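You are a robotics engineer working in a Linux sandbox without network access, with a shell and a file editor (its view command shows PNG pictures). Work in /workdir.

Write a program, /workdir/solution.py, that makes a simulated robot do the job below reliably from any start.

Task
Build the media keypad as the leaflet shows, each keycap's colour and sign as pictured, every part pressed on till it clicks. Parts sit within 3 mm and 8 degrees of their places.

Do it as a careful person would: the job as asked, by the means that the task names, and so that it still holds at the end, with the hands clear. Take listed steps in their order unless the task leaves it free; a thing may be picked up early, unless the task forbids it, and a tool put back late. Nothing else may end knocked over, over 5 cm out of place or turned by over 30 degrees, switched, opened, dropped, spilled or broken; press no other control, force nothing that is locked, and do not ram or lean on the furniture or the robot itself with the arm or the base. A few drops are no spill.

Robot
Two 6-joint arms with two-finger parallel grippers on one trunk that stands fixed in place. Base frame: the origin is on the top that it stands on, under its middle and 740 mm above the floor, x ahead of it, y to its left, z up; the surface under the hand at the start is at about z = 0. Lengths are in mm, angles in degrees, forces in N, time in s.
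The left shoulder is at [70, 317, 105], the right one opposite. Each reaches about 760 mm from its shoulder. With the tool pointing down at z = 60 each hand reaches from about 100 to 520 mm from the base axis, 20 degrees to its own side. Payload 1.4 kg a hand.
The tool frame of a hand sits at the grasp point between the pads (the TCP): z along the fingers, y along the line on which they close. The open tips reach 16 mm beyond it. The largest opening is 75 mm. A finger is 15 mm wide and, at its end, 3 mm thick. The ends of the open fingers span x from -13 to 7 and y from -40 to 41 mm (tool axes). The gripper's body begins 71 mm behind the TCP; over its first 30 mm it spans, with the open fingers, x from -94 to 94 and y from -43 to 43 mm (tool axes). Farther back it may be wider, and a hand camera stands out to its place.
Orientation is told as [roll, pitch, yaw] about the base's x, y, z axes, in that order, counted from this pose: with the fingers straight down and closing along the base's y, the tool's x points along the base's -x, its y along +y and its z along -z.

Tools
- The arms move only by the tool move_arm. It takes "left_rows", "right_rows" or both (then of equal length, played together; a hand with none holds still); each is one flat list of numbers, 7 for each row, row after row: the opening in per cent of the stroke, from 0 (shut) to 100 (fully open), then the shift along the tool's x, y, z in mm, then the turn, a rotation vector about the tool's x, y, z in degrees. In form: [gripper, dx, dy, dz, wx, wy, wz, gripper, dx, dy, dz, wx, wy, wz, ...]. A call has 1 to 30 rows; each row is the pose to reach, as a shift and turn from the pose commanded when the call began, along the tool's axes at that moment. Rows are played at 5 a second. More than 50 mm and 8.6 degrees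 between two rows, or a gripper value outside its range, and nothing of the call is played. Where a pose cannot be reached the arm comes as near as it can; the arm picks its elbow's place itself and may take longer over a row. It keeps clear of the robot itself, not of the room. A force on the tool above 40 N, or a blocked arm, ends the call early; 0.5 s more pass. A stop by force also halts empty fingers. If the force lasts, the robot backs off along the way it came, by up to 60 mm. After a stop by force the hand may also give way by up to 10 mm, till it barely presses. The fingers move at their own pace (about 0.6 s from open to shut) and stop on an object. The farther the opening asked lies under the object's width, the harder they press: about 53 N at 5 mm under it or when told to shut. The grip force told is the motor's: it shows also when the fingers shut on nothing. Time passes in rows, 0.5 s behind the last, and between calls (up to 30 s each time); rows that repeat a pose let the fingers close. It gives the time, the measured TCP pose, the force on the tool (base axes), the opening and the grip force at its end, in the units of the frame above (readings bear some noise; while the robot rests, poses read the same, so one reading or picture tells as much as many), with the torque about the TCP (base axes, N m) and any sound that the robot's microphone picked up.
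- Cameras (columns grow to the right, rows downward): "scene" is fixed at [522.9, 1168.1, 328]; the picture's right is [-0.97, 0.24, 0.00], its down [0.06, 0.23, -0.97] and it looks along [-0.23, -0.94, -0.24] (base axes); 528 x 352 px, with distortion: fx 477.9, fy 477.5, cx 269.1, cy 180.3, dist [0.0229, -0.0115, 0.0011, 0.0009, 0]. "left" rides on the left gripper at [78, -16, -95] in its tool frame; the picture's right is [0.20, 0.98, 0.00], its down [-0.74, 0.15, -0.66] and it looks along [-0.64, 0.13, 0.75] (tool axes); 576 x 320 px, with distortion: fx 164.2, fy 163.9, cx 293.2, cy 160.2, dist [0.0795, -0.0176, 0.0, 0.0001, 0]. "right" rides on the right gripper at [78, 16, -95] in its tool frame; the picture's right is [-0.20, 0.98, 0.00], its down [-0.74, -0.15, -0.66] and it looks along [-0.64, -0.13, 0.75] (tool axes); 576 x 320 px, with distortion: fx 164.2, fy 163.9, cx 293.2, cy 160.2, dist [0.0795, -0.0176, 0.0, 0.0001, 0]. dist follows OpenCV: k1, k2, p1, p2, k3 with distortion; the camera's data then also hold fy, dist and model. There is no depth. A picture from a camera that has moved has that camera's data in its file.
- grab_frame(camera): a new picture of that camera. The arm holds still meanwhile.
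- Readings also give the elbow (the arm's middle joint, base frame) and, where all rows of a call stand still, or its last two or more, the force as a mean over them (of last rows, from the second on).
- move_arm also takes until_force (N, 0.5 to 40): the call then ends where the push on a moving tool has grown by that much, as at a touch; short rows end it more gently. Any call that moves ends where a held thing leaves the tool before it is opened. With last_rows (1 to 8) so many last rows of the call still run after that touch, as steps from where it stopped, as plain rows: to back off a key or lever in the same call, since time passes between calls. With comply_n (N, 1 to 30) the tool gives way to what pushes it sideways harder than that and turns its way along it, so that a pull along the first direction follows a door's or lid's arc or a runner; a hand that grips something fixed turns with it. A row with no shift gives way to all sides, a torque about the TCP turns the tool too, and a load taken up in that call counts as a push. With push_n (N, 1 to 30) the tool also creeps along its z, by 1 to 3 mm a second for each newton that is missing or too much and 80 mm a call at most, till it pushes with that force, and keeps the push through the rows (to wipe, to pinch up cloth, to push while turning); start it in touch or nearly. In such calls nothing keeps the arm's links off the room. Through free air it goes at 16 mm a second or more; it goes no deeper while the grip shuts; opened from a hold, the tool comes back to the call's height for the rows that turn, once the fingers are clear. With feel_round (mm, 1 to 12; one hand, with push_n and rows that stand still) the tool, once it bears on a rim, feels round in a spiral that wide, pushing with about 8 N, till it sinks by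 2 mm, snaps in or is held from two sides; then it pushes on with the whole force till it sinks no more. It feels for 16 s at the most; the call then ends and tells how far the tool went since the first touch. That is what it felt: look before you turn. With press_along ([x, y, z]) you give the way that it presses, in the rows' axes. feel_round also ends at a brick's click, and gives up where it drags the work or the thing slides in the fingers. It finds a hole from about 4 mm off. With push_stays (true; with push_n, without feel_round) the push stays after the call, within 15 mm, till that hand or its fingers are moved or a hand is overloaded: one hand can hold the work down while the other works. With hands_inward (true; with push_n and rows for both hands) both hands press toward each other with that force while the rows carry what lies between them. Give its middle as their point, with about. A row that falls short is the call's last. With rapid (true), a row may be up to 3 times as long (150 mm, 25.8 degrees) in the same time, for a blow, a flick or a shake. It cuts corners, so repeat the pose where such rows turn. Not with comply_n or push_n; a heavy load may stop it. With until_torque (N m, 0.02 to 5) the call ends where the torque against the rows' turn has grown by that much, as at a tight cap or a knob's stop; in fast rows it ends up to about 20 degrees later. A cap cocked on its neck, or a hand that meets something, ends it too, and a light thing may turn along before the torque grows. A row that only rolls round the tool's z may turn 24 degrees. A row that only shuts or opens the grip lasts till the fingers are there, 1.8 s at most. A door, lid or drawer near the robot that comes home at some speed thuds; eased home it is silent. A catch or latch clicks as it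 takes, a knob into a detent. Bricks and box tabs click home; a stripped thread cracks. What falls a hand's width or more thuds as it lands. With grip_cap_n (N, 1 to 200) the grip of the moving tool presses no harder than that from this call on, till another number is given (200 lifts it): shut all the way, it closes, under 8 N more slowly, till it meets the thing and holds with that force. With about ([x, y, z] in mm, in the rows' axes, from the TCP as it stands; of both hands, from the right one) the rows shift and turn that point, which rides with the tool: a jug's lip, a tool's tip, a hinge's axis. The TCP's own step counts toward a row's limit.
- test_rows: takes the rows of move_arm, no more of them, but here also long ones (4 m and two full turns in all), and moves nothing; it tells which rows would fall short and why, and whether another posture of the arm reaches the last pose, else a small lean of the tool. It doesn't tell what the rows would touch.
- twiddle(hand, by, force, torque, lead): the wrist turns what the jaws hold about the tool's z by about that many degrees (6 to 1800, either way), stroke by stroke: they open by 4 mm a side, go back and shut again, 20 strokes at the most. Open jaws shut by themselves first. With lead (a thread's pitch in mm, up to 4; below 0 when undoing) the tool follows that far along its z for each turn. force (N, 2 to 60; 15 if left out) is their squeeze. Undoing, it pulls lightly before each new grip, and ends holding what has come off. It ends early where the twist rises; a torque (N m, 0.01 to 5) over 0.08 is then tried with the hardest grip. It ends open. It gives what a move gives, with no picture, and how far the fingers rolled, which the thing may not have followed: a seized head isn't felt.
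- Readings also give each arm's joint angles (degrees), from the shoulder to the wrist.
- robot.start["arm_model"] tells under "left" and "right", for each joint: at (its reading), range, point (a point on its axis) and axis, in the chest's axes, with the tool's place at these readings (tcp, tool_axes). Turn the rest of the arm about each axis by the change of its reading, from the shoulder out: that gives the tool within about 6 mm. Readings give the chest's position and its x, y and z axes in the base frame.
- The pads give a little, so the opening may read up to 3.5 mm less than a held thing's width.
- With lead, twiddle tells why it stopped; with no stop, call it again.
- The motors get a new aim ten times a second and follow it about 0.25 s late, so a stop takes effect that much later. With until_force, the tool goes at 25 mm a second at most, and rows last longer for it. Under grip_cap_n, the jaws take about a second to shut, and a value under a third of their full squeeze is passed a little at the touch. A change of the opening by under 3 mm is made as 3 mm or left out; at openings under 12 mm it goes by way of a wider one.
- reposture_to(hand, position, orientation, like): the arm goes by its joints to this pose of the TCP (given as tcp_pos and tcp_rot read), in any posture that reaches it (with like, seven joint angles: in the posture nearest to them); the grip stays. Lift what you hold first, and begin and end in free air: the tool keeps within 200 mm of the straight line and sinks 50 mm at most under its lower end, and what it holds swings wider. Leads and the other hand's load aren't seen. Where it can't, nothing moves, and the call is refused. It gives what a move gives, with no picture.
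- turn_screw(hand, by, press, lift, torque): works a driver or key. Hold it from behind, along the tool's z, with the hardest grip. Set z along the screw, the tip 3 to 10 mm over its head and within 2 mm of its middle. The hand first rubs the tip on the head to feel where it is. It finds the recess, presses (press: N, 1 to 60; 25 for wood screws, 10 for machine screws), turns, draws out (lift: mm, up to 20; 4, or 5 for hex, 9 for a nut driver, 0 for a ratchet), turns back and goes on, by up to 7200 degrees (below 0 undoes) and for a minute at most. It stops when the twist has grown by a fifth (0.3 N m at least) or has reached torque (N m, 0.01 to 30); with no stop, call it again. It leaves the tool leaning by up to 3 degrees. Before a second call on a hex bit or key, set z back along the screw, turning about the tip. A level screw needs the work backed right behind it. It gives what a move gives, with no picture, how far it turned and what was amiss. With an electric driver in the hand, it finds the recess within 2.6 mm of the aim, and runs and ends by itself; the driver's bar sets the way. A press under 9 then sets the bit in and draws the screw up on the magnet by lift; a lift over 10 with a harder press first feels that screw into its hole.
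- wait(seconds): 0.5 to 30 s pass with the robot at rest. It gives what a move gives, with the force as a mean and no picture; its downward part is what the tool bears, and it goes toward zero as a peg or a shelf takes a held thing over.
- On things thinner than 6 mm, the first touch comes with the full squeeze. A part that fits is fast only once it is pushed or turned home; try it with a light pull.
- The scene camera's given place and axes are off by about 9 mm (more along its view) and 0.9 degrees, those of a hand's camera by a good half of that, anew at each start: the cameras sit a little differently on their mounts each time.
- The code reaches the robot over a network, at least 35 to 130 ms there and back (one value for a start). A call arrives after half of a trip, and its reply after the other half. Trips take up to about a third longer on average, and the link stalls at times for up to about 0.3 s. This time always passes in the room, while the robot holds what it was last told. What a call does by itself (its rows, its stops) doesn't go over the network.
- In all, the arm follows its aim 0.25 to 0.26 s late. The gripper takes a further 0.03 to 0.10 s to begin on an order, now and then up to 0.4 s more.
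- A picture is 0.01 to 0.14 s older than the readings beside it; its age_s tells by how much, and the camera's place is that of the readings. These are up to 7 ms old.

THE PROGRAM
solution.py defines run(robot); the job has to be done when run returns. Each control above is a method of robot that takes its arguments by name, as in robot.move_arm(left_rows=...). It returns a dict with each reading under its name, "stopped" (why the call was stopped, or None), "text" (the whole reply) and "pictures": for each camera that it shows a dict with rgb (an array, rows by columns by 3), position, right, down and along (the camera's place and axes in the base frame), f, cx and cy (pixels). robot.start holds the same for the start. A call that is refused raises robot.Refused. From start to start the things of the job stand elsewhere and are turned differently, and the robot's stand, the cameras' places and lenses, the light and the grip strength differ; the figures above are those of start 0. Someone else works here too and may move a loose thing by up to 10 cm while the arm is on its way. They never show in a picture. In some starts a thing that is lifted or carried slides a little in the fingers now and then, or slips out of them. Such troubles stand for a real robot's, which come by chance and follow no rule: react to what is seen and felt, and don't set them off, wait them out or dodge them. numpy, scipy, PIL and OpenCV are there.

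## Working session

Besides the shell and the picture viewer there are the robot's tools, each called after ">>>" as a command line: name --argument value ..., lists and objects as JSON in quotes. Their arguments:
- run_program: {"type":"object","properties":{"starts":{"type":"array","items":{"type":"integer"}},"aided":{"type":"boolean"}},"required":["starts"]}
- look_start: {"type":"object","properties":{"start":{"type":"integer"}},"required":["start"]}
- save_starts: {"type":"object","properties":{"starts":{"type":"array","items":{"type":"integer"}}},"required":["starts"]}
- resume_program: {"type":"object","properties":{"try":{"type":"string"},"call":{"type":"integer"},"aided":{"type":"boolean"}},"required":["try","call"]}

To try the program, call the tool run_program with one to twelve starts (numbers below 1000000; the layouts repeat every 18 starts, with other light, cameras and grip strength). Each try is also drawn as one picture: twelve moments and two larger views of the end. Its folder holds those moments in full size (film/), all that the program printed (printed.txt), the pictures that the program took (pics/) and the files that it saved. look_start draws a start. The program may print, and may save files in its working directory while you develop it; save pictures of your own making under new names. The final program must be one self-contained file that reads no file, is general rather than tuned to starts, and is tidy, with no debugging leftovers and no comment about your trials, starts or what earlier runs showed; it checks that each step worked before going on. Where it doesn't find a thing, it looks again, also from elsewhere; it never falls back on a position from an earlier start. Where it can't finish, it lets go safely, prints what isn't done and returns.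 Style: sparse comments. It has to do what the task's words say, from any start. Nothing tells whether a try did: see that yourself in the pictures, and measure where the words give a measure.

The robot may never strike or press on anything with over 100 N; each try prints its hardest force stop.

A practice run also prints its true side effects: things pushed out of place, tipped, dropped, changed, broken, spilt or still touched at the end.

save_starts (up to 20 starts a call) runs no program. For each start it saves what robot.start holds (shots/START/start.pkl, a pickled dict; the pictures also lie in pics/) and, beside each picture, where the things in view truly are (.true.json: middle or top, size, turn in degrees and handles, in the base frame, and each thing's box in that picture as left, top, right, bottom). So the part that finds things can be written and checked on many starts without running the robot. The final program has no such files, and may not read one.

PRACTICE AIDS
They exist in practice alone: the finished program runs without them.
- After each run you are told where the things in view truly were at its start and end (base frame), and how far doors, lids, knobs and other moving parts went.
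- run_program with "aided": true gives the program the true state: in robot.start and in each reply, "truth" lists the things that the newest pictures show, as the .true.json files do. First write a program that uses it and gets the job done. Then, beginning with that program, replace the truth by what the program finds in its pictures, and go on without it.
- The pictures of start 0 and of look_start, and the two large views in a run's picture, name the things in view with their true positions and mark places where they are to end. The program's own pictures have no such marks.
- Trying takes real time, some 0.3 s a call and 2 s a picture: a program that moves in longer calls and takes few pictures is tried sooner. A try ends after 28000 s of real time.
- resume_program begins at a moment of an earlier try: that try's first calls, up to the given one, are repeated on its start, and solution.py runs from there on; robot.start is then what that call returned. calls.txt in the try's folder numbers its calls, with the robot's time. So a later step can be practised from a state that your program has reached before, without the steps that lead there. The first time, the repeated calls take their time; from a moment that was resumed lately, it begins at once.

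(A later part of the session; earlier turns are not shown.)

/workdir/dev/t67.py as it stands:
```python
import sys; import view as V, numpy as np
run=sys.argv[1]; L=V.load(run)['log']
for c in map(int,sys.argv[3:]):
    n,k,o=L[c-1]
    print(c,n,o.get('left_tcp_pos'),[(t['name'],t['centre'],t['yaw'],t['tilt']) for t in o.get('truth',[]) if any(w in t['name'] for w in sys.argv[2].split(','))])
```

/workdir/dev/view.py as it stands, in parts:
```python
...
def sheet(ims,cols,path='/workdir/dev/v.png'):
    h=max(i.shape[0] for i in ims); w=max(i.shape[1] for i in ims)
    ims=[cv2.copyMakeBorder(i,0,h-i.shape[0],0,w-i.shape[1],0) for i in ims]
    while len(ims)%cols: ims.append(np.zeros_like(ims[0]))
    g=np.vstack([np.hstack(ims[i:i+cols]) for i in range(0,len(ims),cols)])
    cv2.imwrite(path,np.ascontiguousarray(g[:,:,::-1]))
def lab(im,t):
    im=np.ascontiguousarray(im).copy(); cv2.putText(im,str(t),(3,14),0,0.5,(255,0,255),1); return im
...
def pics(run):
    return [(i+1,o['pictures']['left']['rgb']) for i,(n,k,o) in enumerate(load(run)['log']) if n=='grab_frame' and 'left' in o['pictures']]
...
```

```bash
cd /workdir && cat src/h_survey.py src/f_kinds.py
```

```text
class Stuck(Exception):
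    """A step could not be done."""


class Survey:
    """Finds the things on the table, and gauges the arm on the case and the holder."""

    HEIGHTS = {"case": CASE_HEIGHT, "holder": HOLDER_HEIGHT}
    ENOUGH = {"case": 0.5, "holder": 0.6, "tray": 0.68, "leaflet": 0.45}

    def __init__(self, robot):
        self.robot, self.hand = robot, Hand(robot)
        self.room = Room(self.hand)
        self.scene = View(robot.start["pictures"]["scene"])
        self.views, self.places, self.seated, self.mistaken = [], {}, [], []
        self.held, self.dropped = None, False
        self.probes = {"case": case_probes(), "holder": holder_probes(), "tray": tray_probes(),
                       "leaflet": leaflet_probes()}
        self.grid = np.dstack(np.meshgrid(np.arange(0.0, 800, 5), np.arange(0.0, 800, 5), [0], indexing="ij"))
        self.green = np.zeros(self.grid.shape[:2], np.float32)

    @property
    def load(self):
        return [place(self.held.pose, self.held.kind.model.corners)] if self.held else []

    def look(self):
        view = self.hand.look()
        self.views = self.views[-11:] + [view]
        near = np.linalg.norm(self.grid - view.pose[:3, 3], axis=2) < 420
        self.green = np.maximum(self.green, near * view.sample(view.looks["table"] * view.valid, self.grid))
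        return view

    def look_at(self, point, distance, yaw=0, pitch=10, beyond=20):
        pose = self.room.lookout(np.asarray(point, float), distance, yaw, pitch, beyond, self.load)
        if pose is not None:
            self.room.travel(pose, self.load)
        return self.look()

    def sweep(self, yaw=0):
        """Views of all the table within reach."""
        for reach, headings in ((220, (60, 15, -30, -70)), (400, (-15, 15, 45)), (560, (40, 15))):
            for towards in headings:
                yield self.look_at(self.room.arm.root + turn(Z * (towards + yaw / 5)) @ X * reach, 100, yaw)

    def seek(self, name, views, near=None, radius=130):
        """The likeliest place of a large thing, with its score."""
        centre, radius = (self.room.arm.root, 700) if near is None else (near[:3, 3], radius)
        yaws = np.arange(0, 360 if name in ("case", "leaflet") else 180, 4)
        if name in self.hand.gauge.marks:
            yaws = heading(self.places[name][:3, 0]) + np.arange(-44, 45, 4)
        elif name == "leaflet" and near is not None:
            yaws = heading(near[:3, 0]) + np.arange(-8, 9, 4)
        _, rough = next(search(views, self.probes[name], centre, radius, 5.0, yaws))
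        return self.adjust(name, views, rough, 12)

    def adjust(self, name, views, pose, radius):
        yaws = heading(pose[:3, 0]) + np.arange(-5, 5.1)
        return next(search(views, self.probes[name], pose[:3, 3], radius, 1.5, yaws))

    def set(self, name, pose, margin=14):
        self.places[name] = pose = level(pose, self.HEIGHTS.get(name, 0)) if name != "case" else pose
        foot = level(pose, 0)
        if name == "leaflet":
            self.room.tall[name] = Block(foot @ leaflet_face(), (-200 - margin, 0, -120), (200 + margin, 297, 0), margin)
            self.room.low[name] = [Block(foot, (-210, -96, 0), (210, 96, 3))]
        elif name == "tray":
            self.room.low[name] = [Block(foot, (-115, -65, 0), (115, 65, TRAY_FLOOR))]
            self.room.low[name] += [Block(foot, (x - w, y - d, 0), (x + w, y + d, 9)) for x, y, w, d in (
                (113, 0, 3, 65), (-113, 0, 3, 65), (0, 63, 115, 3), (0, -63, 115, 3))]
        elif name == "holder":
            self.room.low[name] = [Block(foot, (-102, -50, 0), (102, 50, HOLDER_HEIGHT))]
        else:
            self.room.low[name] = [Block(foot, (-64, -44, 0), (64, 44, CASE_HEIGHT)),
                                   Block(foot @ shift(*SHAFT, 0), (-3, -3, 0), (3, 3, 28.5))]
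            self.room.low[name] += [prism(place(pose @ site.pose, site.kind.model.corners)) for site in self.seated]

    def seat(self, site):
        """Notes that a part is home."""
        self.seated.append(site)
        self.probes["case"] = case_probes(min(len(self.seated), 6))
        self.set("case", self.places["case"])
        self.room.parts = [part for part in self.room.parts if self.room.floor(part.centre) < CASE_HEIGHT]

    def guesses(self, name):
        if name in self.places:
            yield self.places[name]
        scene = View(self.robot.grab_frame(camera="scene")["pictures"]["scene"], self.scene.lens)
        for views in itertools.chain([[scene], [self.hand.locate(view) for view in self.views]], zip(self.sweep())):
            score, pose = self.seek(name, views) if views else (0, None)
            if score > 0.7 * self.ENOUGH[name]:
                yield pose

    def find(self, name):
        """Sees a large thing from the hand: where it was last seen, else anywhere."""
        for pose in self.guesses(name):
            for _ in range(3):
                view = self.look_at(pose[:3, 3], *((70, 0, 10, 20) if name == "case" else (100, 0, 15, 0)))
                score, found = self.seek(name, [view], pose)
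                if score < 0.7 * self.ENOUGH[name]:
                    break
                if score > self.ENOUGH[name] and norm(offset(found, pose)[:2]) < 50:
                    self.set(name, level(found, self.HEIGHTS.get(name, 0)))
                    return view
                pose = found
        raise Stuck(f"the {name} is not to be seen")

    def fit(self, name, view, pose, slack, plan=((2, 10), (1, 10)), prior=None):
        """The case's or the holder's pose near a guess, with what lies on them left out."""
        view = copy.copy(view)
        if self.held:
            view.hide(self.held.kind.model.pieces, view.hand @ self.held.pose, 2)
        if name == "holder":
            other = cv2.morphologyEx(np.uint8(view.looks["other"] > 0.5), cv2.MORPH_OPEN, np.ones((5, 5), np.uint8))
            view.valid = view.valid * (1 - cv2.dilate(other, np.ones((7, 7), np.uint8)))
        model = holder_model() if name == "holder" else case_model(sum((site.pieces for site in self.seated), []))
        prior = level(pose, self.HEIGHTS[name]) if prior is None else prior
        return Fit(model, [view], pose if pose[2, 3] else prior, slack, plan, prior, place(prior, model.corners))

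    def sights(self, name, view):
        """The poses that a view allows for the case or the holder."""
        score, rough = self.adjust(name, [view], self.places[name], 40)
        if score < 0.8 * self.ENOUGH[name]:
            return []
        starts = [rough, self.places[name]] + [rough @ shift(aside, 0, 0) for aside in (7, -7) if name == "holder"]
        fits = []
        for flip in (0, 180) if name == "holder" else (0,):
            flat = [self.fit(name, view, start @ spin(0, 0, flip), (8, 8, 0.5, 0.04, 0.04, 3), ((2, 10),))
                    for start in starts]
            flat.sort(key=lambda fit: fit.cost / fit.area)
            fits += [self.fit(name, view, fit.pose, (8, 3), ((1, 14),)) for fit in flat[:2]]
        return [Sight(name, self.HEIGHTS[name], view, fit) for fit in fits]

    def calibrate(self, name, needed, shots):
        """Lets the gauge learn from views of the case or the holder, till enough of them agree."""
        before, views = self.hand.gauge, []
        for shot in (None, *shots):
            view = self.look_at(self.places[name][:3, 3], *shot) if shot else self.find(name)
            views.append(self.sights(name, view))
            self.hand.gauge, count = before.agreed(views)
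            for known in self.hand.gauge.marks:
                self.set(known, self.hand.gauge.mark(known))
            if not shot:
                self.see_leaflet(28)
            if count >= needed:
                return

    def track(self, name, view, same_height=False):
        """Follows a large thing in a view; false if it is not where it was."""
        before = self.places[name]
        score, rough = self.adjust(name, [view], before, 9)
        if score < 0.8 * self.ENOUGH[name]:
            return False
        slack = (4, 4, 0.4, 0.15, 0.15, 2) if name == "case" else (3, 3, 0.1, 0.05, 0.05, 1)
        starts = before, nudge(before, offset(rough, before) * (1, 1, 0, 0, 0, 1))
        fits = [self.fit(name, view, start, (4, 4, 0.01, 0.005, 0.005, 2), prior=start) if same_height
                else self.fit(name, view, start, slack) for start in starts]
        self.set(name, min(fits, key=lambda fit: fit.cost / fit.area).pose)
        return True

    def see_leaflet(self, margin):
        """Measures the leaflet in the hand's views; a few of them may not show its ends."""
        before = self.places.get("leaflet")
        score, pose = self.seek("leaflet", [self.hand.locate(view) for view in self.views], before, 60)
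        if score > self.ENOUGH["leaflet"]:
            along = 0 if before is None or len(self.views) > 7 else place(inverse(pose), before[:3, 3])[0]
            self.set("leaflet", pose @ shift(along, 0, 0), margin)

    def begin(self):
        for name in self.probes:
            score, pose = self.seek(name, [self.scene])
            if score > 0.8 * self.ENOUGH[name]:
                self.set(name, level(pose, self.HEIGHTS.get(name, 0)), 50)
        self.calibrate("case", 4, ((60, 70, 0, 35), (60, -70, 10, 35), (45, 0, -10, 30), (80, 35, 20, 20), (50, -35, 0, 30)))
        self.calibrate("holder", 3, ((70, -60, 25, 20), (70, 60, 25, 20), (90, 0, 20, -20), (80, -30, 30, 0)))
        self.find("tray")
        self.see_leaflet(14)
        for view in self.views[-4:]:
            self.notice(self.hand.locate(view), KINDS)

    def cleared(self, view):
        """The view without the case; after a drop, only without what belongs on it."""
        view, case, count = copy.copy(view), self.places["case"], len(self.seated)
        body = [Piece([oblong(-CASE_HEIGHT, 128, 88), oblong(0, 128, 88)], "mask")]
        if not self.dropped:
            view.hide(sum((site.pieces for site in self.seated), body), case, 1)
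            return view
        valid, colour = view.valid, SITES[count].kind.name.split()[0]
        view.hide(sum((site.pieces for site in self.seated if site.at != SITES[count].at), []), case, 1)
        if colour in ("blue", "green", "purple", "yellow"):
            own = cv2.morphologyEx(np.uint8(view.looks[colour] > 0.5), cv2.MORPH_CLOSE, np.ones((11, 11), np.uint8))
            view.valid = np.where(own, valid, view.valid)
        holes = [Piece([oblong(0, 16, at=at)], "hole") for at in HOLES[count:]] + [Piece([oblong(0, 14, 6, SLOT)], "hole")]
        view.discount(view.outline(body, case), view.outline(holes, case))
        view.discount(view.outline([Piece([oblong(0, 230, 130), oblong(9, 230, 130)], "mask")], self.places["tray"]), 0)
        return view

    def plausible(self, view, spot, kind):
        eye = view.pose[:3, 3]
        return (norm(spot - eye) < 300 and norm((spot - self.room.arm.root)[:2]) > 95
                and view.shows(spot + (circle(0, 1.6 * kind.radius) + circle(0, 5))) > (0.6 if self.dropped else 0.8)
                and gap(self.room.tall.values(), np.linspace(eye, spot, 12)[3:]) > 0
                and all(part.kind is not kind or norm((spot - part.centre)[:2]) > 16 for part in self.mistaken))

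    def notice(self, view, kinds, centre=None, radius=170):
        """Renews the list of loose parts from a view."""
        centre = view.beneath(view.lens.centre - (0, 40), 9) if centre is None else centre
        view, eye, found = self.cleared(view), view.pose[:3, 3], []
        for kind in kinds:
            hits = itertools.takewhile(lambda hit: hit[0] > 0.25, search([view], kind.probes, centre, radius, 2.5, [0]))
            spots = (pose[:3, 3] + 9 * Z for _, pose in hits)
            for spot in itertools.islice((spot for spot in spots if self.plausible(view, spot, kind)), 10):
                floors = self.room.floors(kind, eye, spot)
                found.append(Sighting(kind, self.room.unhidden(view, spot), spot, floors, self.dropped))
        found = sorted((part for part in found if part.merit > part.kind.enough), key=lambda part: -part.merit)
        old = [part for part in self.room.parts if not (
            part.kind in kinds and np.abs(part.centre - centre)[:2].max() < radius - 8
            and norm(part.centre - eye) < 210 and self.plausible(view, part.centre, part.kind))]
        self.room.parts = []
        for part in found + old:
            if all(norm((part.centre - other.centre)[:2]) > (part.kind.radius + other.kind.radius) / 2
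                   for other in self.room.parts):
                self.room.parts.append(part)
        return [part for part in found if part in self.room.parts]


class Kind:
    """A sort of part. Its rests are (roll, pitch, how far off it still falls into that rest), the upright one first."""

    def __init__(self, name, model, looks, rests, core, tips, fold=1, foot=0.0, home=0, never=None, enough=0.3):
        self.name, self.model, self.fold, self.foot, self.never, self.enough = name, model, fold, foot, never, enough
        self.upper = Model([piece for piece in model.pieces if piece.high[2] > 0])
        self.low, self.high = model.corners.min(0), model.corners.max(0)
        self.middle, self.radius = (self.low + self.high) / 2, norm(self.high - self.low) / 2
        self.rests, self.home = [spin(roll, pitch, 0) for roll, pitch, _ in rests], spin(home, 0, 0)[2, :3]
        self.basins = [((spin(roll, pitch, 0) @ spin(0, 0, a))[2, :3], span)
                       for roll, pitch, span in rests for a in range(0, 360, 360 // fold) if span]
        self.core, self.tips, self.marks = core, tips, model.pieces[2:] if name.endswith("keycap") else []
        self.signs = [[mark.moved(spin(0, 0, a)) for mark in self.marks] for a in range(0, 360, 90)]
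        disc, ring = circle(9, 8, n=6), circle(9, 2 * self.radius + 10)
        self.probes = [(look, weight * sign, points) for look, weight in looks.items()
                       for sign, points in ((1, disc), (-1, ring))]

    def bottom(self, pose):
        return place(pose, self.model.corners)[:, 2].min()

    def centre(self, pose):
        return place(pose, self.middle)

    def sighted(self, pose, eye, spot, floor, sunk=False):
        """The pose shifted to lie on a floor, on the line of sight to a spot."""
        height = floor + self.centre(pose)[2] - (pose[2, 3] if sunk else self.bottom(pose))
        return shift(*eye + (spot - eye) * (height - eye[2]) / (spot[2] - eye[2]) - self.centre(pose)) @ pose

    def settled(self, pose):
        """The pose it falls into when let go on the table, and a doubt that is under 1 where that is sure."""
        doubt, up = min(((angle(pose[2, :3], up) / span, up) for up, span in self.basins), key=lambda basin: basin[0])
        pose = nudge(pose, np.r_[0, 0, 0, swing(pose[:3, :3] @ up, Z)])
        return shift(0, 0, -self.bottom(pose)) @ pose, doubt

    def match(self, view, pose, signs):
        """How well each of some signs fits the part's top, from 0 to 1, and the top's contrast; None if it is hidden."""
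        y, x = np.nonzero(view.outline([Piece([oblong(self.high[2], 0.58 * self.core[0])], "mask")], pose) * view.valid)
        eye = inverse(pose) @ view.pose
        if len(x) < 12 or eye[2, 3] < 0.25 * norm(eye[:3, 3]):
            return None
        taps = np.array([(*tap, 0) for tap in itertools.product(np.arange(-1.2, 1.3, 0.4), repeat=2)])
        weights = np.exp(-np.square(taps).sum(1))
        rays = (view.lens.rays[y, x, None] + taps / view.lens.f) @ eye[:3, :3].T
        spots = (eye[:3, 3] + rays * (self.high[2] - eye[2, 3]) / rays[..., 2:])[..., :2]
        slopes = np.linalg.qr(np.c_[np.ones(len(x)), spots.mean(1)])[0]
        plain = np.eye(len(x)) - slopes @ slopes.T
        bright = view.rgb[y, x].mean(1)
        seen = plain @ bright
        slips = np.array(list(itertools.product(np.arange(-1.5, 1.6, 0.3), repeat=2)))
        cells, matches = np.clip(np.int32((spots + slips[:, None, None]) * 10 + 120), 0, 239), []
        for sign in signs:
            canvas = np.zeros((240, 240), np.int8)
            for mark in sign:
                cv2.fillConvexPoly(canvas, np.int32(mark.points[:, :2] * 10 + 120), -1 if mark.paints[0] == "ink" else 1)
            drawn = canvas[cells[..., 1], cells[..., 0]] @ weights @ plain
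            matches.append(max((drawn @ seen / (np.linalg.norm(drawn, axis=1) * norm(seen) + 1e-6)).max(), 0))
        return np.array(matches), seen.std() / bright.mean()

    def read(self, view, pose):
        """The evidence for a keycap's sign in each quarter turn, and how plainly any sign shows."""
        matches, contrast = self.match(view, pose, self.signs) or (np.zeros(4), None)
        plainness = 0.5 if contrast is None else ramp(matches.max(), 0.55, 0.75) * ramp(contrast, 0.03, 0.08)
        return np.log(1.01 / (1.01 - matches ** 2)), float(plainness)

    def righted(self, view, pose):
        """The pose of a keycap or the knob with that face up which shows: the top, or the one with the socket."""
        flip = shift(*self.middle) @ spin(180, 0, 0) @ shift(*-self.middle)
        upright = pose if pose[2, 2] > 0 else pose @ flip
        seen = self.match(view, upright, [self.model.pieces[1:2]] + self.signs)
        if seen is None:
            return pose
        matches, contrast = seen
        return upright @ flip if matches[0] > max(0.55, *matches[1:]) and contrast > 0.08 else upright


SWITCH = Kind("switch", switch_model(), {"red": 1, "grey": 1, "other": 1}, [(0, 0, 32), (79, 0, 14), (113, 0, 14)],
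              core=(15.6, 15.6, 2.8), tips=0.2, fold=4, foot=6.2)
CAPS = [Kind(colour + " keycap", cap_model(colour), {colour: 1},
             [(0, 0, 48), (108, 0, 12), (-108, 0, 12), (0, 108, 12), (0, -108, 12), (180, 0, 30)],
             core=(18, 18, 4.4), tips=2.0, never="red" if colour == "white" else None, enough=0.25)
        for colour in SIGNS]
DISPLAY = Kind("display", display_model(), {"black": 1, "other": 0.5},
               [(0, 0, 0), (25, 0, 43), (90, 0, 20), (-90, 0, 20), (-59, 0, 0), (180, 0, 25), (0, 90, 12), (0, -90, 12)],
               core=(34, 20, 9.8), tips=5.0, foot=6.6, home=15, enough=0.25)
KNOB = Kind("knob", knob_model(), {"copper": 1}, [(0, 0, 45), (90, 0, 18), (180, 0, 30)],
            core=(22, 22, 13.3), tips=4.0, fold=24, enough=0.62)
KINDS = [SWITCH, *CAPS, DISPLAY, KNOB]


class Site:
    """A part's place in the case, with heights above it: where the part catches, below which it is surely inside,
    above which it has surely missed, where it meets the rim, where it clears its neighbours, and where it is aimed."""

    def __init__(self, name, kind, at, seat, heights, fine):
        self.name, self.kind, self.pose, self.at, self.fine = name, kind, shift(*at, seat), at, fine
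        self.catch, self.inside, self.doubt, self.entry, self.clear, self.watch = heights
        self.pieces = [piece.moved(self.pose) for piece in kind.upper.pieces]
        self.bare = (at[0], at[1] - math.copysign(9, at[1]), kind.foot) if kind.foot else (54, -36, 0) if kind is KNOB else (38, 12, 0)

    def holds(self, part, case):
        """Whether a part that was seen stands upright in this place."""
        seat = case @ self.pose
        pose = self.kind.sighted(part.pose, part.eye, part.centre, seat[2, 3] + 0.8, True)
        step = offset(pose, seat)
        return norm(step[:2]) < 2.8 and pose[2, 2] > 0.98 and abs(wrap(step[5], 360 / self.kind.fold)) < 10


SITES = [Site(f"switch {i + 1}", SWITCH, at, 0.0, (1.7, 3.4, 3.4, 6.2, 8.7, 10.7), 0.6) for i, at in enumerate(HOLES)]
SITES += [Site(kind.name, kind, at, 6.6, (1.0, 1.9, 5.5, 3.7, 11.5, 13.5), 0.8) for kind, at in zip(CAPS, HOLES)]
SITES += [Site("display", DISPLAY, SLOT_BODY, 0.0, (5.0, 3.4, 6.1, 6.6, 9.5, 33), 0.45),
          Site("knob", KNOB, SHAFT, 1.0, (1.0, 5.3, 8.5, 10.2, 13, 15), 0.8)]


class Part:
    """A loose part, where it is thought to lie."""

    def __init__(self, kind, pose):
        self.kind, self.merit, self.votes = kind, 1.0, np.zeros(4)
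        self.lay(pose)

    def lay(self, pose):
        self.pose, self.centre, self.block = pose, self.kind.centre(pose), prism(place(pose, self.kind.model.corners))

    def refine(self):
        return self


class Sighting(Part):
    """A part as one view shows it: the best of all the ways it could lie at a spot."""

    def __init__(self, kind, view, spot, floors, tumbled):
        self.kind, self.view, self.eye, self.leans, self.merit = kind, view, view.pose[:3, 3], False, 0
        self.refined = False
        self.rests, self.votes = kind.rests if tumbled or kind.foot else kind.rests[:1], np.zeros(4)
        self.ground = ["table"] + ["orange"] * (kind is not KNOB)
        self.ground += ["tray"] * any(height not in (0, HOLDER_HEIGHT) for height, _ in floors)
        self.around = spot + np.array(circle(-7, 2 * kind.radius + 10) + circle(9, 2 * kind.radius + 10))
        self.spot, self.patches = spot, {floor: Patch(view, self.model(floor), self.around, 1, self.ground) for floor in floors}
        trials = self.tried(self.rests[:1], 15)
        if self.merit < max(0.5, kind.enough):
            self.tried(self.rests[1:], 30, trials)

    def tried(self, rests, step, trials=()):
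        """Slides the part over the picture in each way of lying, and takes the best."""
        kind, view, spot, trials = self.kind, self.view, self.spot, list(trials)
        reach = int(view.lens.f * 0.6 * kind.radius / norm(spot - self.eye)) + 1
        for (floor, patch), rest in itertools.product(self.patches.items(), rests):
            span = 360 // kind.fold if abs(rest[2, 2]) > 0.999 else 360
            for yaw in range(0, span, step) if rest[2, 2] > 0.999 or not floor[1] else ():
                pose = kind.sighted(spin(0, 0, yaw) @ rest, self.eye, spot, *floor)
                score, slid = patch.slide(pose, reach)
                pose = kind.sighted(pose, self.eye, view.beneath(view.pixels(spot) + slid, spot[2]), *floor)
                trials.append((score, pose, floor))
        trials.sort(key=lambda trial: -trial[0])
        if trials:
            self.take(*trials[0][1:])
        return trials

    def model(self, floor):
        return self.kind.upper if floor[1] else self.kind.model

    def take(self, pose, floor):
        kind = self.kind
        self.lay(pose)
        self.floor, self.merit = floor, self.patches[floor].merit(pose)
        if kind.never:
            top = place(pose, circle(kind.high[2], 4))
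            self.merit -= float(self.view.sample(self.view.looks[kind.never], top[None]).mean())

    def fit(self, pose, floor, tilt, plan):
        guess = self.kind.sighted(pose, self.eye, self.kind.centre(pose), *floor)
        fit = Fit(self.model(floor), [self.view], guess, (8, 8, 0.2 + tilt / 20, tilt, tilt, 30), plan,
                  around=self.around, ground=self.ground)
        fit.floor, fit.up = floor, guess[2, :3]
        fit.cost += 0.1 * fit.area * (fit.pose[2, 2] < 0.8) - 0.5 * fit.patches[0].slide(fit.pose, 0)[0]
        return fit

    def refine(self):
        """Fits the likeliest different poses closely, at rest and leaning."""
        if self.refined:
            return self
        self.refined = True
        trials, chosen = self.tried(self.rests, 15), []
        for upright in (True, False):
            group = []
            for _, pose, floor in trials:
                if len(group) < 6 and (pose[2, 2] > 0.8) == upright and all(
                        floor != other or norm(offset(pose, near)[3:]) > 25 for near, other in group):
                    group.append((pose, floor))
            chosen += group
        fits = sorted((self.fit(*trial, 1, ((1, 8),)) for trial in chosen), key=lambda fit: fit.cost)
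        resting = fits[0]
        for _ in range(2):
            fits = [self.fit(fit.pose, fit.floor, 15, ((1, 6),)) for fit in fits[:4]]
        leaning = min(fits, key=lambda fit: fit.cost)
        self.leans = (leaning.cost < resting.cost - 0.12 * resting.area - 8
                      and angle(leaning.pose[2, :3], resting.pose[2, :3]) > 7)
        fit = leaning if self.leans else resting
        self.take(fit.pose, fit.floor)
        if not self.leans:
            level = nudge(fit.pose, np.r_[0, 0, 0, swing(fit.pose[:3, :3] @ fit.up, Z)])
            self.lay(shift(*self.centre - self.kind.centre(level)) @ level)
        if not self.kind.foot and len(self.rests) > 1 and abs(self.pose[2, 2]) > 0.8:
            self.lay(self.kind.righted(self.view, self.pose))
        if self.kind.marks:
            votes, plainness = self.kind.read(self.view, self.pose)
            self.votes, self.merit = np.roll(votes, -votes.argmax()), self.merit * plainness
            self.lay(self.pose @ spin(0, 0, 90 * votes.argmax()))
        return self
```

```bash
cd /workdir/dev && python t67.py 036_start212 "key sw" 290 293 319 322 326 329 | cut -c1-600; python - <<'E'
import view as V, numpy as np
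P=dict(V.pics('036_start212'))
V.sheet([V.lab(P[c][::-1,::-1],c) for c in (290,293,319,322,326,329)],2)
E
```

```text
290 grab_frame None [('key switch', [644.0, 429.0, 8.0], 112.0, 0), ('key switch', [308.0, 358.0, 19.0], -40.0, 0), ('key switch', [348.0, 375.0, 19.0], 50.0, 0), ('key switch', [318.0, 399.0, 19.0], -131.0, 0), ('key switch', [294.0, 370.0, 19.0], 140.0, 0), ('key switch', [333.0, 387.0, 19.0], 50.0, 0)]
293 grab_frame None [('key switch', [644.0, 429.0, 8.0], 112.0, 0), ('key switch', [308.0, 358.0, 19.0], -40.0, 0), ('key switch', [348.0, 375.0, 19.0], 50.0, 0), ('key switch', [318.0, 399.0, 19.0], -131.0, 0), ('key switch', [294.0, 370.0, 19.0], 140.0, 0), ('key switch', [333.0, 387.0, 19.0], 50.0, 0)]
319 grab_frame None [('key switch', [707.0, 425.0, 8.0], -100.0, 79), ('key switch', [308.0, 358.0, 19.0], -40.0, 0), ('key switch', [348.0, 375.0, 19.0], 50.0, 0), ('key switch', [318.0, 399.0, 19.0], -131.0, 0), ('key switch', [294.0, 370.0, 19.0], 140.0, 0), ('key switch', [333.0, 387.0, 19.0], 50.0, 0)]
322 grab_frame None [('key switch', [707.0, 425.0, 8.0], -100.0, 79), ('key switch', [308.0, 358.0, 19.0], -40.0, 0), ('key switch', [348.0, 375.0, 19.0], 50.0, 0), ('key switch', [318.0, 399.0, 19.0], -131.0, 0), ('key switch', [294.0, 370.0, 19.0], 140.0, 0), ('key switch', [333.0, 387.0, 19.0], 50.0, 0)]
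326 grab_frame None [('key switch', [707.0, 425.0, 8.0], -100.0, 79), ('key switch', [308.0, 358.0, 19.0], -40.0, 0), ('key switch', [348.0, 375.0, 19.0], 50.0, 0), ('key switch', [318.0, 399.0, 19.0], -131.0, 0), ('key switch', [294.0, 370.0, 19.0], 140.0, 0), ('key switch', [333.0, 387.0, 19.0], 50.0, 0)]
329 grab_frame None [('key switch', [707.0, 425.0, 8.0], -100.0, 79), ('key switch', [308.0, 358.0, 19.0], -40.0, 0), ('key switch', [348.0, 375.0, 19.0], 50.0, 0), ('key switch', [318.0, 399.0, 19.0], -131.0, 0), ('key switch', [294.0, 370.0, 19.0], 140.0, 0), ('key switch', [333.0, 387.0, 19.0], 50.0, 0)]
```

View /workdir/dev/v.png

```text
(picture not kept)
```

```bash
cd /workdir && cat src/e_hand.py src/g_room.py
```

```text
PLAY = np.array([0.21, 0.52, 0.48, 0.24, 0.26, 0.24])
STRAIGHT = 52.0


class Sight:
    """The case or the holder as one view shows it, in the hand's frame."""

    def __init__(self, name, height, view, fit):
        self.name, self.height, self.q, self.side = name, height, view.q, view.side
        self.seen, self.information, self.cost = inverse(view.hand) @ fit.pose, fit.information, fit.cost / fit.area


class Gauge:
    """Learns from flat things on the table how the true arm differs from its readings."""

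    def __init__(self, arm):
        self.arm, self.marks = arm, {}
        self.state = np.r_[0, -1, 0, 0, 0, 0, 0, 0.06, 0.08, 0.7, 0, 0, 0.14, 0, 0, 0, 0.08, 0.08, -2.2, 1.5, 0, -0.2, 0, 0]
        self.spread = np.diag(np.r_[0, [2.0] * 5, 0, 0.08, 0.1, 0.3, 0.2, 0, 0.04, 0, 0, 0.03, 0.05, 0.04,
                                    [1.2] * 3, [0.3] * 3] ** 2)

    def bend(self, q, side):
        return self.state[:6] + self.state[6:12] * self.arm.weight(q) - self.state[12:18] * side

    def flange(self):
        return nudge(np.eye(4), self.state[18:24])

    def hand(self, q, side):
        return self.arm.pose(q + self.bend(q, side)) @ self.flange()

    def mark(self, name):
        x, y, z, yaw = self.state[self.marks[name]]
        return shift(x, y, z) @ spin(0, 0, yaw)

    def rates(self, q, side, point):
        """How each unknown shifts and turns the hand at a point, and how each joint does."""
        hand, J = self.hand(q, side), self.arm.rates(q + self.bend(q, side), point)[1]
        R, H = hand[:3, :3], np.zeros((6, len(self.state)))
        H[:, :18] = np.hstack([J, J * self.arm.weight(q), -J * side])
        H[:3, 18:21], H[3:, 21:24] = R, R
        H[:3, 21:24] = np.radians(cross(R.T, point - hand[:3, 3])).T
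        return H, J

    def agreed(self, views):
        """The gauge taught by those views, one sight of each, that agree best; and their number."""
        options = [(0, 0, self)]
        for first, sights in enumerate(views):
            for lead in sights:
                score, count, gauge = 0, 0, self
                for choices in [[lead]] + views[first + 1:] + views[:first]:
                    steps = [(*gauge.taught(sight), sight) for sight in choices]
                    steps = [(2 - (surprise / 6) ** 2 - 5 * min(sight.cost, 0.3), taught)
                             for taught, surprise, sight in steps if surprise < 6.5]
                    if steps:
                        gain, gauge = max(steps, key=lambda step: step[0])
                        score, count = score + gain, count + 1
                options.append((score, count, gauge))
        return max(options, key=lambda option: option[0])[:0:-1]

    def taught(self, sight):
        """The gauge after a sight, and how unlikely that sight was, in standard deviations."""
        gauge = copy.copy(self)
        gauge.marks = dict(self.marks)
        return gauge, gauge.learn(sight)

    def learn(self, sight):
        name, q, side, seen = sight.name, sight.q, sight.side, sight.seen
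        if name not in self.marks:
            pose = self.hand(q, side) @ seen
            self.marks[name] = np.arange(4) + len(self.state)
            self.state = np.r_[self.state, pose[:2, 3], sight.height, heading(pose[:3, 0])]
            self.spread = np.pad(self.spread, (0, 4))
            self.spread[self.marks[name], self.marks[name]] = np.array([100, 100, 0.3, 30]) ** 2
        before = self.state.copy()
        for _ in range(3):
            pose = self.hand(q, side) @ seen
            H, J = self.rates(q, side, pose[:3, 3])
            H[[0, 1, 2, 5], self.marks[name]] = -1
            noise = 4 * np.linalg.inv(sight.information + 1e-3 * np.eye(6)) + 0.07 ** 2 * J @ J.T
            noise += np.diag(np.repeat([0.4, 0.15], 3) ** 2)
            surprise = offset(self.mark(name), pose) + H @ (self.state - before)
            total = H @ self.spread @ H.T + noise
            gain = self.spread @ H.T @ np.linalg.inv(total)
            self.state = before + gain @ surprise
        self.spread = self.spread - gain @ total @ gain.T
        return math.sqrt(surprise @ np.linalg.solve(total, surprise))


class Hand:
    """The left hand: where it truly is, how to move it, and what its camera sees."""

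    def __init__(self, robot):
        self.robot, self.arm = robot, Arm(robot.start)
        self.gauge = Gauge(self.arm)
        self.q, self.lag, self.side, self.opening = self.arm.rest, np.zeros(6), np.zeros(6), 75.0
        self.snapped, self.barred = False, []
        self.note(robot.start, self.q)
        view = View(robot.start["pictures"]["left"])
        self.lens, self.balance, self.mount = view.lens, None, None
        self.drawn_mount = inverse(self.arm.pose(self.q)) @ view.pose

    def note(self, reply, aim):
        R = Rotation.from_euler("xyz", reply["left_tcp_rot"], degrees=True).as_matrix() @ np.diag([-1.0, 1, -1])
        self.reply, self.width = reply, reply["left_width"]
        self.force = np.array(reply.get("left_mean force") or reply["left_force"])
        self.blocked = self.force[2] > 2.2
        self.snapped |= any(sound in str(reply.get("heard")) for sound in ("snap", "click"))
        self.follow(frame(R, reply["left_tcp_pos"]), np.array(reply["left_joint angles"])[Arm.JOINTS], aim)

    def follow(self, tool, rough, aim):
        q = self.arm.solve(tool, rough)
        q = rough if q is None or np.abs(q - rough).max() > 1 else q
        self.side = np.clip(self.side + (q - self.q) / 0.15, -1, 1)
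        trail = np.where(np.abs(q - self.q) > 0.15, np.sign(q - self.q), aim - q)
        self.q, self.lag = q, np.clip(trail, -PLAY, PLAY)

    @property
    def pose(self):
        return self.gauge.hand(self.q, self.side)

    @property
    def give(self):
        """How far the arm yields to each newton that presses on the hand from below."""
        return 0.036 * float(np.square(self.arm.rates(self.q)[1][2]).sum())

    def joints(self, pose, near=None):
        """The readings at which the hand is at that pose, or None."""
        q = self.arm.solve(pose @ inverse(self.gauge.flange()), near)
        return None if q is None else q - self.gauge.bend(q, 0)

    def rows(self, poses):
        steps = [inverse(poses[0]) @ pose for pose in poses[1:]]
        return [float(v) for step in steps for v in (self.opening / 0.75, *step[:3, 3], *turn_vector(step))]

    def clears(self, pose):
        """Asks the robot whether the arm keeps off its own body at a pose near the shoulder."""
        inward = (self.arm.root - pose[:3, 3]) * (1, 1, 0)
        if norm(inward) > 230:
            return True
        q = self.joints(shift(*unit(inward) * 3) @ raised(pose, -5))
        if q is None or any(np.abs(q - other).max() < 2.5 for other in self.barred):
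            return False
        rows = self.rows([self.arm.pose(between) for between in np.linspace(self.q + self.lag, q, 5)])
        if "no clear posture" in self.robot.test_rows(left_rows=rows)["text"]:
            self.barred.append(q)
            return False
        return True

    def send(self, aims, sunk=None, **options):
        """Commands joint angles; a hand that bears on something has its command sunk into it, which is taken back."""
        sunk = self.blocked * min(self.force[2], 6) * self.give if sunk is None else sunk
        aims = aims + aims[-1:] * int(np.clip(4 + (STRAIGHT - aims[-1][2]) / 6, 0, 4))
        poses = [raised(self.arm.pose(self.q + self.lag), -sunk)]
        for first in range(0, len(aims), 24):
            poses = poses[-1:]
            for aim in aims[first:first + 24]:
                step = offset(self.arm.pose(aim), poses[-1])
                count = int(max(norm(step[:3]) / 47, norm(step[3:]) / 8)) + 1
                poses += [nudge(poses[-1], step * (i + 1) / count) for i in range(count)]
            try:
                self.note(self.robot.move_arm(left_rows=self.rows(poses), **options), aim)
            except self.robot.Refused:
                return False
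            if self.reply["stopped"]:
                return False
        return True

    def aims(self, stations, stride):
        """Commands that lead through these joint angles, leading each joint by its play."""
        aims, last = [self.q + self.lag], self.q - self.gauge.state[12:18] * self.side
        for q in stations:
            way = np.where(np.abs(q - last) > 0.04, np.sign(q - last), 0)
            lead = way * (PLAY + self.gauge.state[12:18])
            still = np.clip(aims[-1], last - 1.5 * PLAY, last + 1.5 * PLAY)
            start, aim = np.where(way, last + lead, still), np.where(way, q + lead, still)
            steps = [self.arm.rates(between)[1] @ (aim - start) for between in np.linspace(start, aim, 3)]
            rows = [max(norm(step[:3]) / stride, norm(step[3:]) / 6.5) for step in steps]
            rows.append(np.abs(aim - start)[1:4].max() / (2.5 if min(start[2], aim[2]) < STRAIGHT else 6))
            count = int(max(rows)) + 1
            aims += list(np.linspace(start, aim, count + 1)[1:])
            last = np.where(way, q, last)
        return aims[1:]

    def go(self, poses, stride=30, rest=0, **options):
        stations = [self.joints(pose) for pose in poses]
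        if any(self.arm.room(q) < 0 for q in stations):
            return False
        aims = self.aims(stations, stride)
        return self.send(aims + aims[-1:] * rest, **options)

    def creep(self, pose, point, weights):
        """The small step of the fewest joints that brings a point of the hand there; the others rest mid-play."""
        now, slack = self.pose, self.gauge.state[12:18]
        J = self.arm.rates(self.q + self.gauge.bend(self.q, self.side), place(now, point))[1] * weights[:, None]
        error = offset(pose @ shift(*point), now @ shift(*point)) * weights
        options = []
        for used in itertools.product((0, 1), repeat=6):
            A = J * used
            step = np.linalg.solve(A.T @ A + 0.05 * np.eye(6), A.T @ error)
            lead = (np.sign(step) * (PLAY + slack) - slack * self.side) * used
            risk = np.linalg.norm(J, axis=0) * (0.2 * np.abs(lead - self.lag) + 0.03) * used
            options.append((norm(A @ step - error) ** 2 + norm(risk) ** 2 + 9 * (not any(used)), step + lead))
        return self.q + min(options, key=lambda option: option[0])[1]

    def settle(self, pose, sideways=0.6, upright=1.0, tries=6, point=(2, 0, 16)):
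        """Creeps up on a pose until a point of the hand is where it belongs."""
        weights = np.array([1, 1, sideways / upright, 0.4, 0.4, 0.4])
        for _ in range(tries):
            error = offset(pose @ shift(*point), self.pose @ shift(*point))
            if norm(error[:2]) < sideways and abs(error[2]) < upright and norm(error[3:]) < 2.2:
                return True
            if not (self.go([pose], stride=8) if norm(error) > 12 else self.send([self.creep(pose, point, weights)])):
                break
        return False

    def slant(self, point):
        """How a point moves for each millimetre that the shoulder alone lowers it."""
        rate = self.arm.rates(self.q, point)[1][:3, 1]
        return rate / -rate[2]

    def sink(self, depth, rolls=(0, 0)):
        """Lowers the hand by the shoulder alone, which keeps the other joints' play out of it; then rolls it."""
        lag = self.lag * self.blocked
        lag[1] = max(lag[1], PLAY[1])
        turned = np.eye(6)[1] * depth / -self.arm.rates(self.q)[1][2, 1]
        aims = list(np.linspace(self.q + lag, self.q + lag + turned, int(depth / 3) + 2)[1:])
        return self.send(aims + [aims[-1] + np.eye(6)[5] * roll for roll in rolls], 0)

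    def wiggle(self, force, roll):
        """Rolls to and fro while bearing down, so that a part slides down a chamfer."""
        return self.sink(max(force - self.force[2], 0) * self.give, (roll, roll, -roll, -roll) * 3 + (0, 0, 0))

    def ease(self):
        """Takes back a push without moving."""
        for _ in range(4):
            if self.force[2] > 3:
                self.stay(3, min(0.8 * self.give * self.force[2], 40))

    def stay(self, rows, sunk=0, **options):
        return self.send([self.q + self.lag] * rows, sunk, **options)

    def grip(self, opening):
        """Moves the fingers with the joints mid-play, or their shudder would shift the arm."""
        self.opening = opening
        self.send([self.q] * 3, 0)

    def look(self):
        if self.q[2] < STRAIGHT:
            self.stay(2)  # A nearly straight arm is slow to come to rest.
        view = View(self.robot.grab_frame(camera="left")["pictures"]["left"], self.lens, self.balance)
        self.follow(view.pose @ inverse(self.drawn_mount), self.q, self.q + self.lag)
        view.q, view.side, self.balance = self.q, self.side, view.balance
        if self.mount is None:
            self.find_fingers(view)
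        self.locate(view).hide(finger_pieces(self.width, more=1.0), view.hand)
        return view

    def locate(self, view):
        view.hand = self.gauge.hand(view.q, view.side)
        view.pose = view.hand @ self.mount
        return view

    def find_fingers(self, view):
        """Measures where the camera sits on the hand."""
        view.pose = self.drawn_mount
        fit = Fit(Model(finger_pieces(self.width)), [view], np.eye(4), (5, 0.1), ((8, 8), (4, 8), (2, 6), (1, 8)))
        # The pads meet things a little beyond the fingers' visible ends.
        self.mount = shift(0.8, 0, -1.2) @ inverse(fit.pose) @ self.drawn_mount
def finger_points():
    """One finger's surface, with y counted outward from its pad."""
    points = []
    for z in (16.8, 13, 10, 7, 4, 0, -5, -12, -20, -30, -42, -52):
        back, front, inner, outer, rear = (np.interp(z, FINGER[:, 0], column) for column in FINGER.T[1:])
        for share in np.linspace(0, 1, 5 if z > 5 else 7):
            x = front + (back - front) * share
            points += [(x, inner, z), (x, outer + (rear + 1 - outer) * share, z)]
    return np.array(points)


def box_points(low, high, counts):
    return np.array(list(itertools.product(*(np.linspace(*ends) for ends in zip(low, high, counts)))))


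TIPS = finger_points()
BODY = np.vstack([box_points((-94, -43, -150), (-20, 43, -71), (3, 3, 3)),
                  box_points((-20, -60, -101), (30, 60, -66), (2, 4, 2)),
                  box_points((64, -30, -110), (94, -2, -80), (2, 2, 2)),
                  circle(-170, 120, n=8), circle(-240, 120, n=8)])
OUTLINE = np.vstack([BODY, box_points((-4, -20, 16), (8, 20, 16), (2, 2, 1)), oblong(-50, 72, 90, (-28, 0))])
HEADROOM = 50.0


def fingers_at(*widths):
    return np.vstack([TIPS * (1, side, 1) + (0, side * width / 2, 0) for width in widths for side in (1, -1)])


class Block:
    """A box that the hand keeps clear of."""

    def __init__(self, pose, low, high, margin=0.0):
        low, high = np.array(low, float), np.array(high, float)
        self.pose = pose @ shift(*(low + high) / 2)
        self.inward, self.half, self.margin = inverse(self.pose), (high - low) / 2, margin

    def gap(self, points):
        beyond = np.abs(place(self.inward, points)) - self.half
        return float((np.linalg.norm(np.maximum(beyond, 0), axis=1) + np.minimum(beyond.max(1), 0)).min()) - self.margin

    def under(self, points, aside):
        """The height of an upright block, widened a little, beneath each point."""
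        within = (np.abs(place(self.inward, points))[:, :2] < self.half[:2] + aside).all(1)
        return within * (self.pose[2, 3] + self.half[2])


def prism(points):
    (x, y), (w, d), yaw = cv2.minAreaRect(np.float32(points[:, :2]))
    return Block(shift(x, y, 0) @ spin(0, 0, yaw), (-w / 2, -d / 2, 0), (w / 2, d / 2, points[:, 2].max()))


def gap(blocks, points):
    return min(block.gap(points) for block in blocks)


class Room:
    """What stands on the table, and the ways past it."""

    def __init__(self, hand):
        self.hand, self.arm, self.low, self.parts = hand, hand.arm, {}, []
        self.tall = {"pole": Block(np.eye(4), (-1, -1, 0), (1, 1, 600), 52),
                     "base": Block(shift(*self.arm.root), (-1, -1, 0), (1, 1, 165), 66)}
        self.dice = np.random.default_rng(0)

    def allows(self, q, pose, slack=0.0):
        return (self.arm.room(q) > 4 - slack / 3 and 14 - slack < q[2] < 147 + slack / 2
                and gap(self.tall.values(), place(pose, OUTLINE)) > -slack)

    def reaches(self, *poses):
        return all(self.allows(self.hand.joints(pose), pose) for pose in poses)

    def blocks(self, near, without=None):
        blocks = sum(self.low.values(), [part.block for part in self.parts if part is not without])
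        return [block for block in blocks if block.gap([near]) < 170]

    @staticmethod
    def headroom(blocks, points, aside):
        """How far the points can go straight down."""
        points = points[points[:, 2] < points[:, 2].min() + 40]
        return float((points[:, 2] - np.max([0 * points[:, 2]] + [b.under(points, aside) for b in blocks], 0)).min())

    def floor(self, point):
        tops = [self.low[name][0] for name in ("case", "holder", "tray") if name in self.low]
        return max([0.0] + [2 * top.half[2] for top in tops if top.gap([np.r_[point[:2], 2]]) < 0])

    def floors(self, kind, eye, spot):
        """What a part seen at a spot could lie on, and whether it would be sunk into it."""
        def over(height):
            return eye + (spot - eye) * (height + 6 - eye[2]) / (spot[2] - eye[2])

        for fitted in self.low["case"][:1:-1]:
            height = 2 * fitted.half[2] - 2.5
            if fitted.gap([over(height) * (1, 1, 0.5)]) < -1:
                return [(height, False)]
        floors = []
        for height in (0, TRAY_FLOOR, HOLDER_HEIGHT, CASE_HEIGHT):
            if any(abs(self.floor(over(height) + aside) - height) < 0.1 for aside in circle(0, 10, n=6)):
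                floors += [(height, sunk) for sunk in (False, True) if not sunk or kind.foot and height > 10]
        return floors or [(0, False)]

    def unhidden(self, view, spot):
        """The view without those pixels of the holder that may lie in front of a spot beside it."""
        if "holder" not in self.low or not -5 < self.low["holder"][0].gap([spot * (1, 1, 0.6)]) < 30:
            return view
        view, rays = copy.copy(view), view.lens.rays @ view.pose[:3, :3].T
        distance = np.hypot(rays[..., 0], rays[..., 1]) * (HOLDER_HEIGHT - view.pose[2, 3]) / np.minimum(rays[..., 2], -0.05)
        nearer = distance < norm((spot - view.pose[:3, 3])[:2]) + 3
        orange = cv2.morphologyEx(np.uint8(view.looks["orange"] > 0.5), cv2.MORPH_OPEN, np.ones((5, 5), np.uint8))
        view.valid = view.valid * ~(nearer & (cv2.dilate(orange, np.ones((3, 3), np.uint8)) > 0))
        return view

    def above(self, pose, load=()):
        """The pose lifted until the fingertips and their load pass over everything low."""
        lowest = place(pose, np.vstack([OUTLINE, *load]))[:, 2].min()
        return shift(0, 0, max(HEADROOM - lowest, 0)) @ pose

    def route(self, start, goal, load):
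        """Joint stations that lead to a goal, no lower and no nearer to tall things than its ends are; or None."""
        points, ends = np.vstack([OUTLINE, *load]), [self.hand.gauge.hand(q, 0) for q in (start, goal)]
        floor = min([HEADROOM] + [place(pose, points)[:, 2].min() for pose in ends]) - 4
        slack = 6 + max(-gap(self.tall.values(), place(ends[0], OUTLINE)), 0)

        def free(a, b):
            poses = ((q, self.hand.gauge.hand(q, 0)) for q in np.linspace(a, b, int(np.abs(b - a).max() / 3) + 3)[1:-1])
            return all(self.allows(q, pose, slack) and place(pose, points)[:, 2].min() > floor for q, pose in poses)

        if free(start, goal):
            return [goal]
        for spread in np.linspace(2, 25, 400):
            via = start + (goal - start) * self.dice.uniform(0.2, 0.8) + self.dice.normal(0, spread, 6)
            if self.arm.room(via) > 2 and free(via, goal) and free(start, via):
                return [via, goal]
        return None

    def leant(self, pose):
        """The pose, leant outward if the wrist would else meet its stop."""
        outward = np.r_[0, 0, 0, unit(cross(pose[:3, 3] - self.arm.root, Z))]
        poses = (nudge(pose, lean * outward) for lean in (0, 2, 4, 7, 10))
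        return next((other for other in poses if self.arm.room(self.hand.joints(other)) > 1.5), pose)

    def lift(self, load=()):
        """Straight up out of the low things, as far as the arm reaches."""
        hand = self.hand
        for share in (1, 0.7, 0.4):
            pose = self.leant(nudge(hand.pose, share * offset(self.above(hand.pose, load), hand.pose)))
            if pose[2, 3] < hand.pose[2, 3] + 4:
                return True
            q = hand.joints(pose)
            if self.allows(q, pose, 8) and (q[2] > 32 or share < 0.5):
                return hand.go([pose], stride=14)
        return True

    def travel(self, pose, load=()):
        hand, goal = self.hand, self.hand.joints(pose)
        stations = goal is not None and self.lift(load) and self.route(hand.q, goal, load)
        if not stations:
            return False
        aims = hand.aims(stations, 34)
        return hand.send(aims + aims[-1:])

    def lookout(self, point, distance, yaw, pitch, beyond, load):
        """A pose near the one asked from which the hand's camera sees a point well, or None."""
        facing = shift(*point) @ spin(0, 0, heading(point - self.arm.root))
        options = itertools.product(range(-20, 41, 10), (1, 0.6, 0), (0, 40, 80, -40), (0, 25, -25, 70, -70))
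        for lean, share, back, aside in sorted(options, key=lambda o: abs(o[0] - pitch) + abs(yaw) * (1 - o[1]) / 2
                                               + abs(o[2]) / 3 + abs(o[3])):
            pose = (facing @ shift(-back, 0, 0) @ spin(0, -lean, 0) @ spin(0, 0, yaw * share + aside)
                    @ shift(beyond, 0, distance) @ DOWN)
            pose = self.above(pose, load)
            if self.reaches(pose):
                return pose
        return None
```

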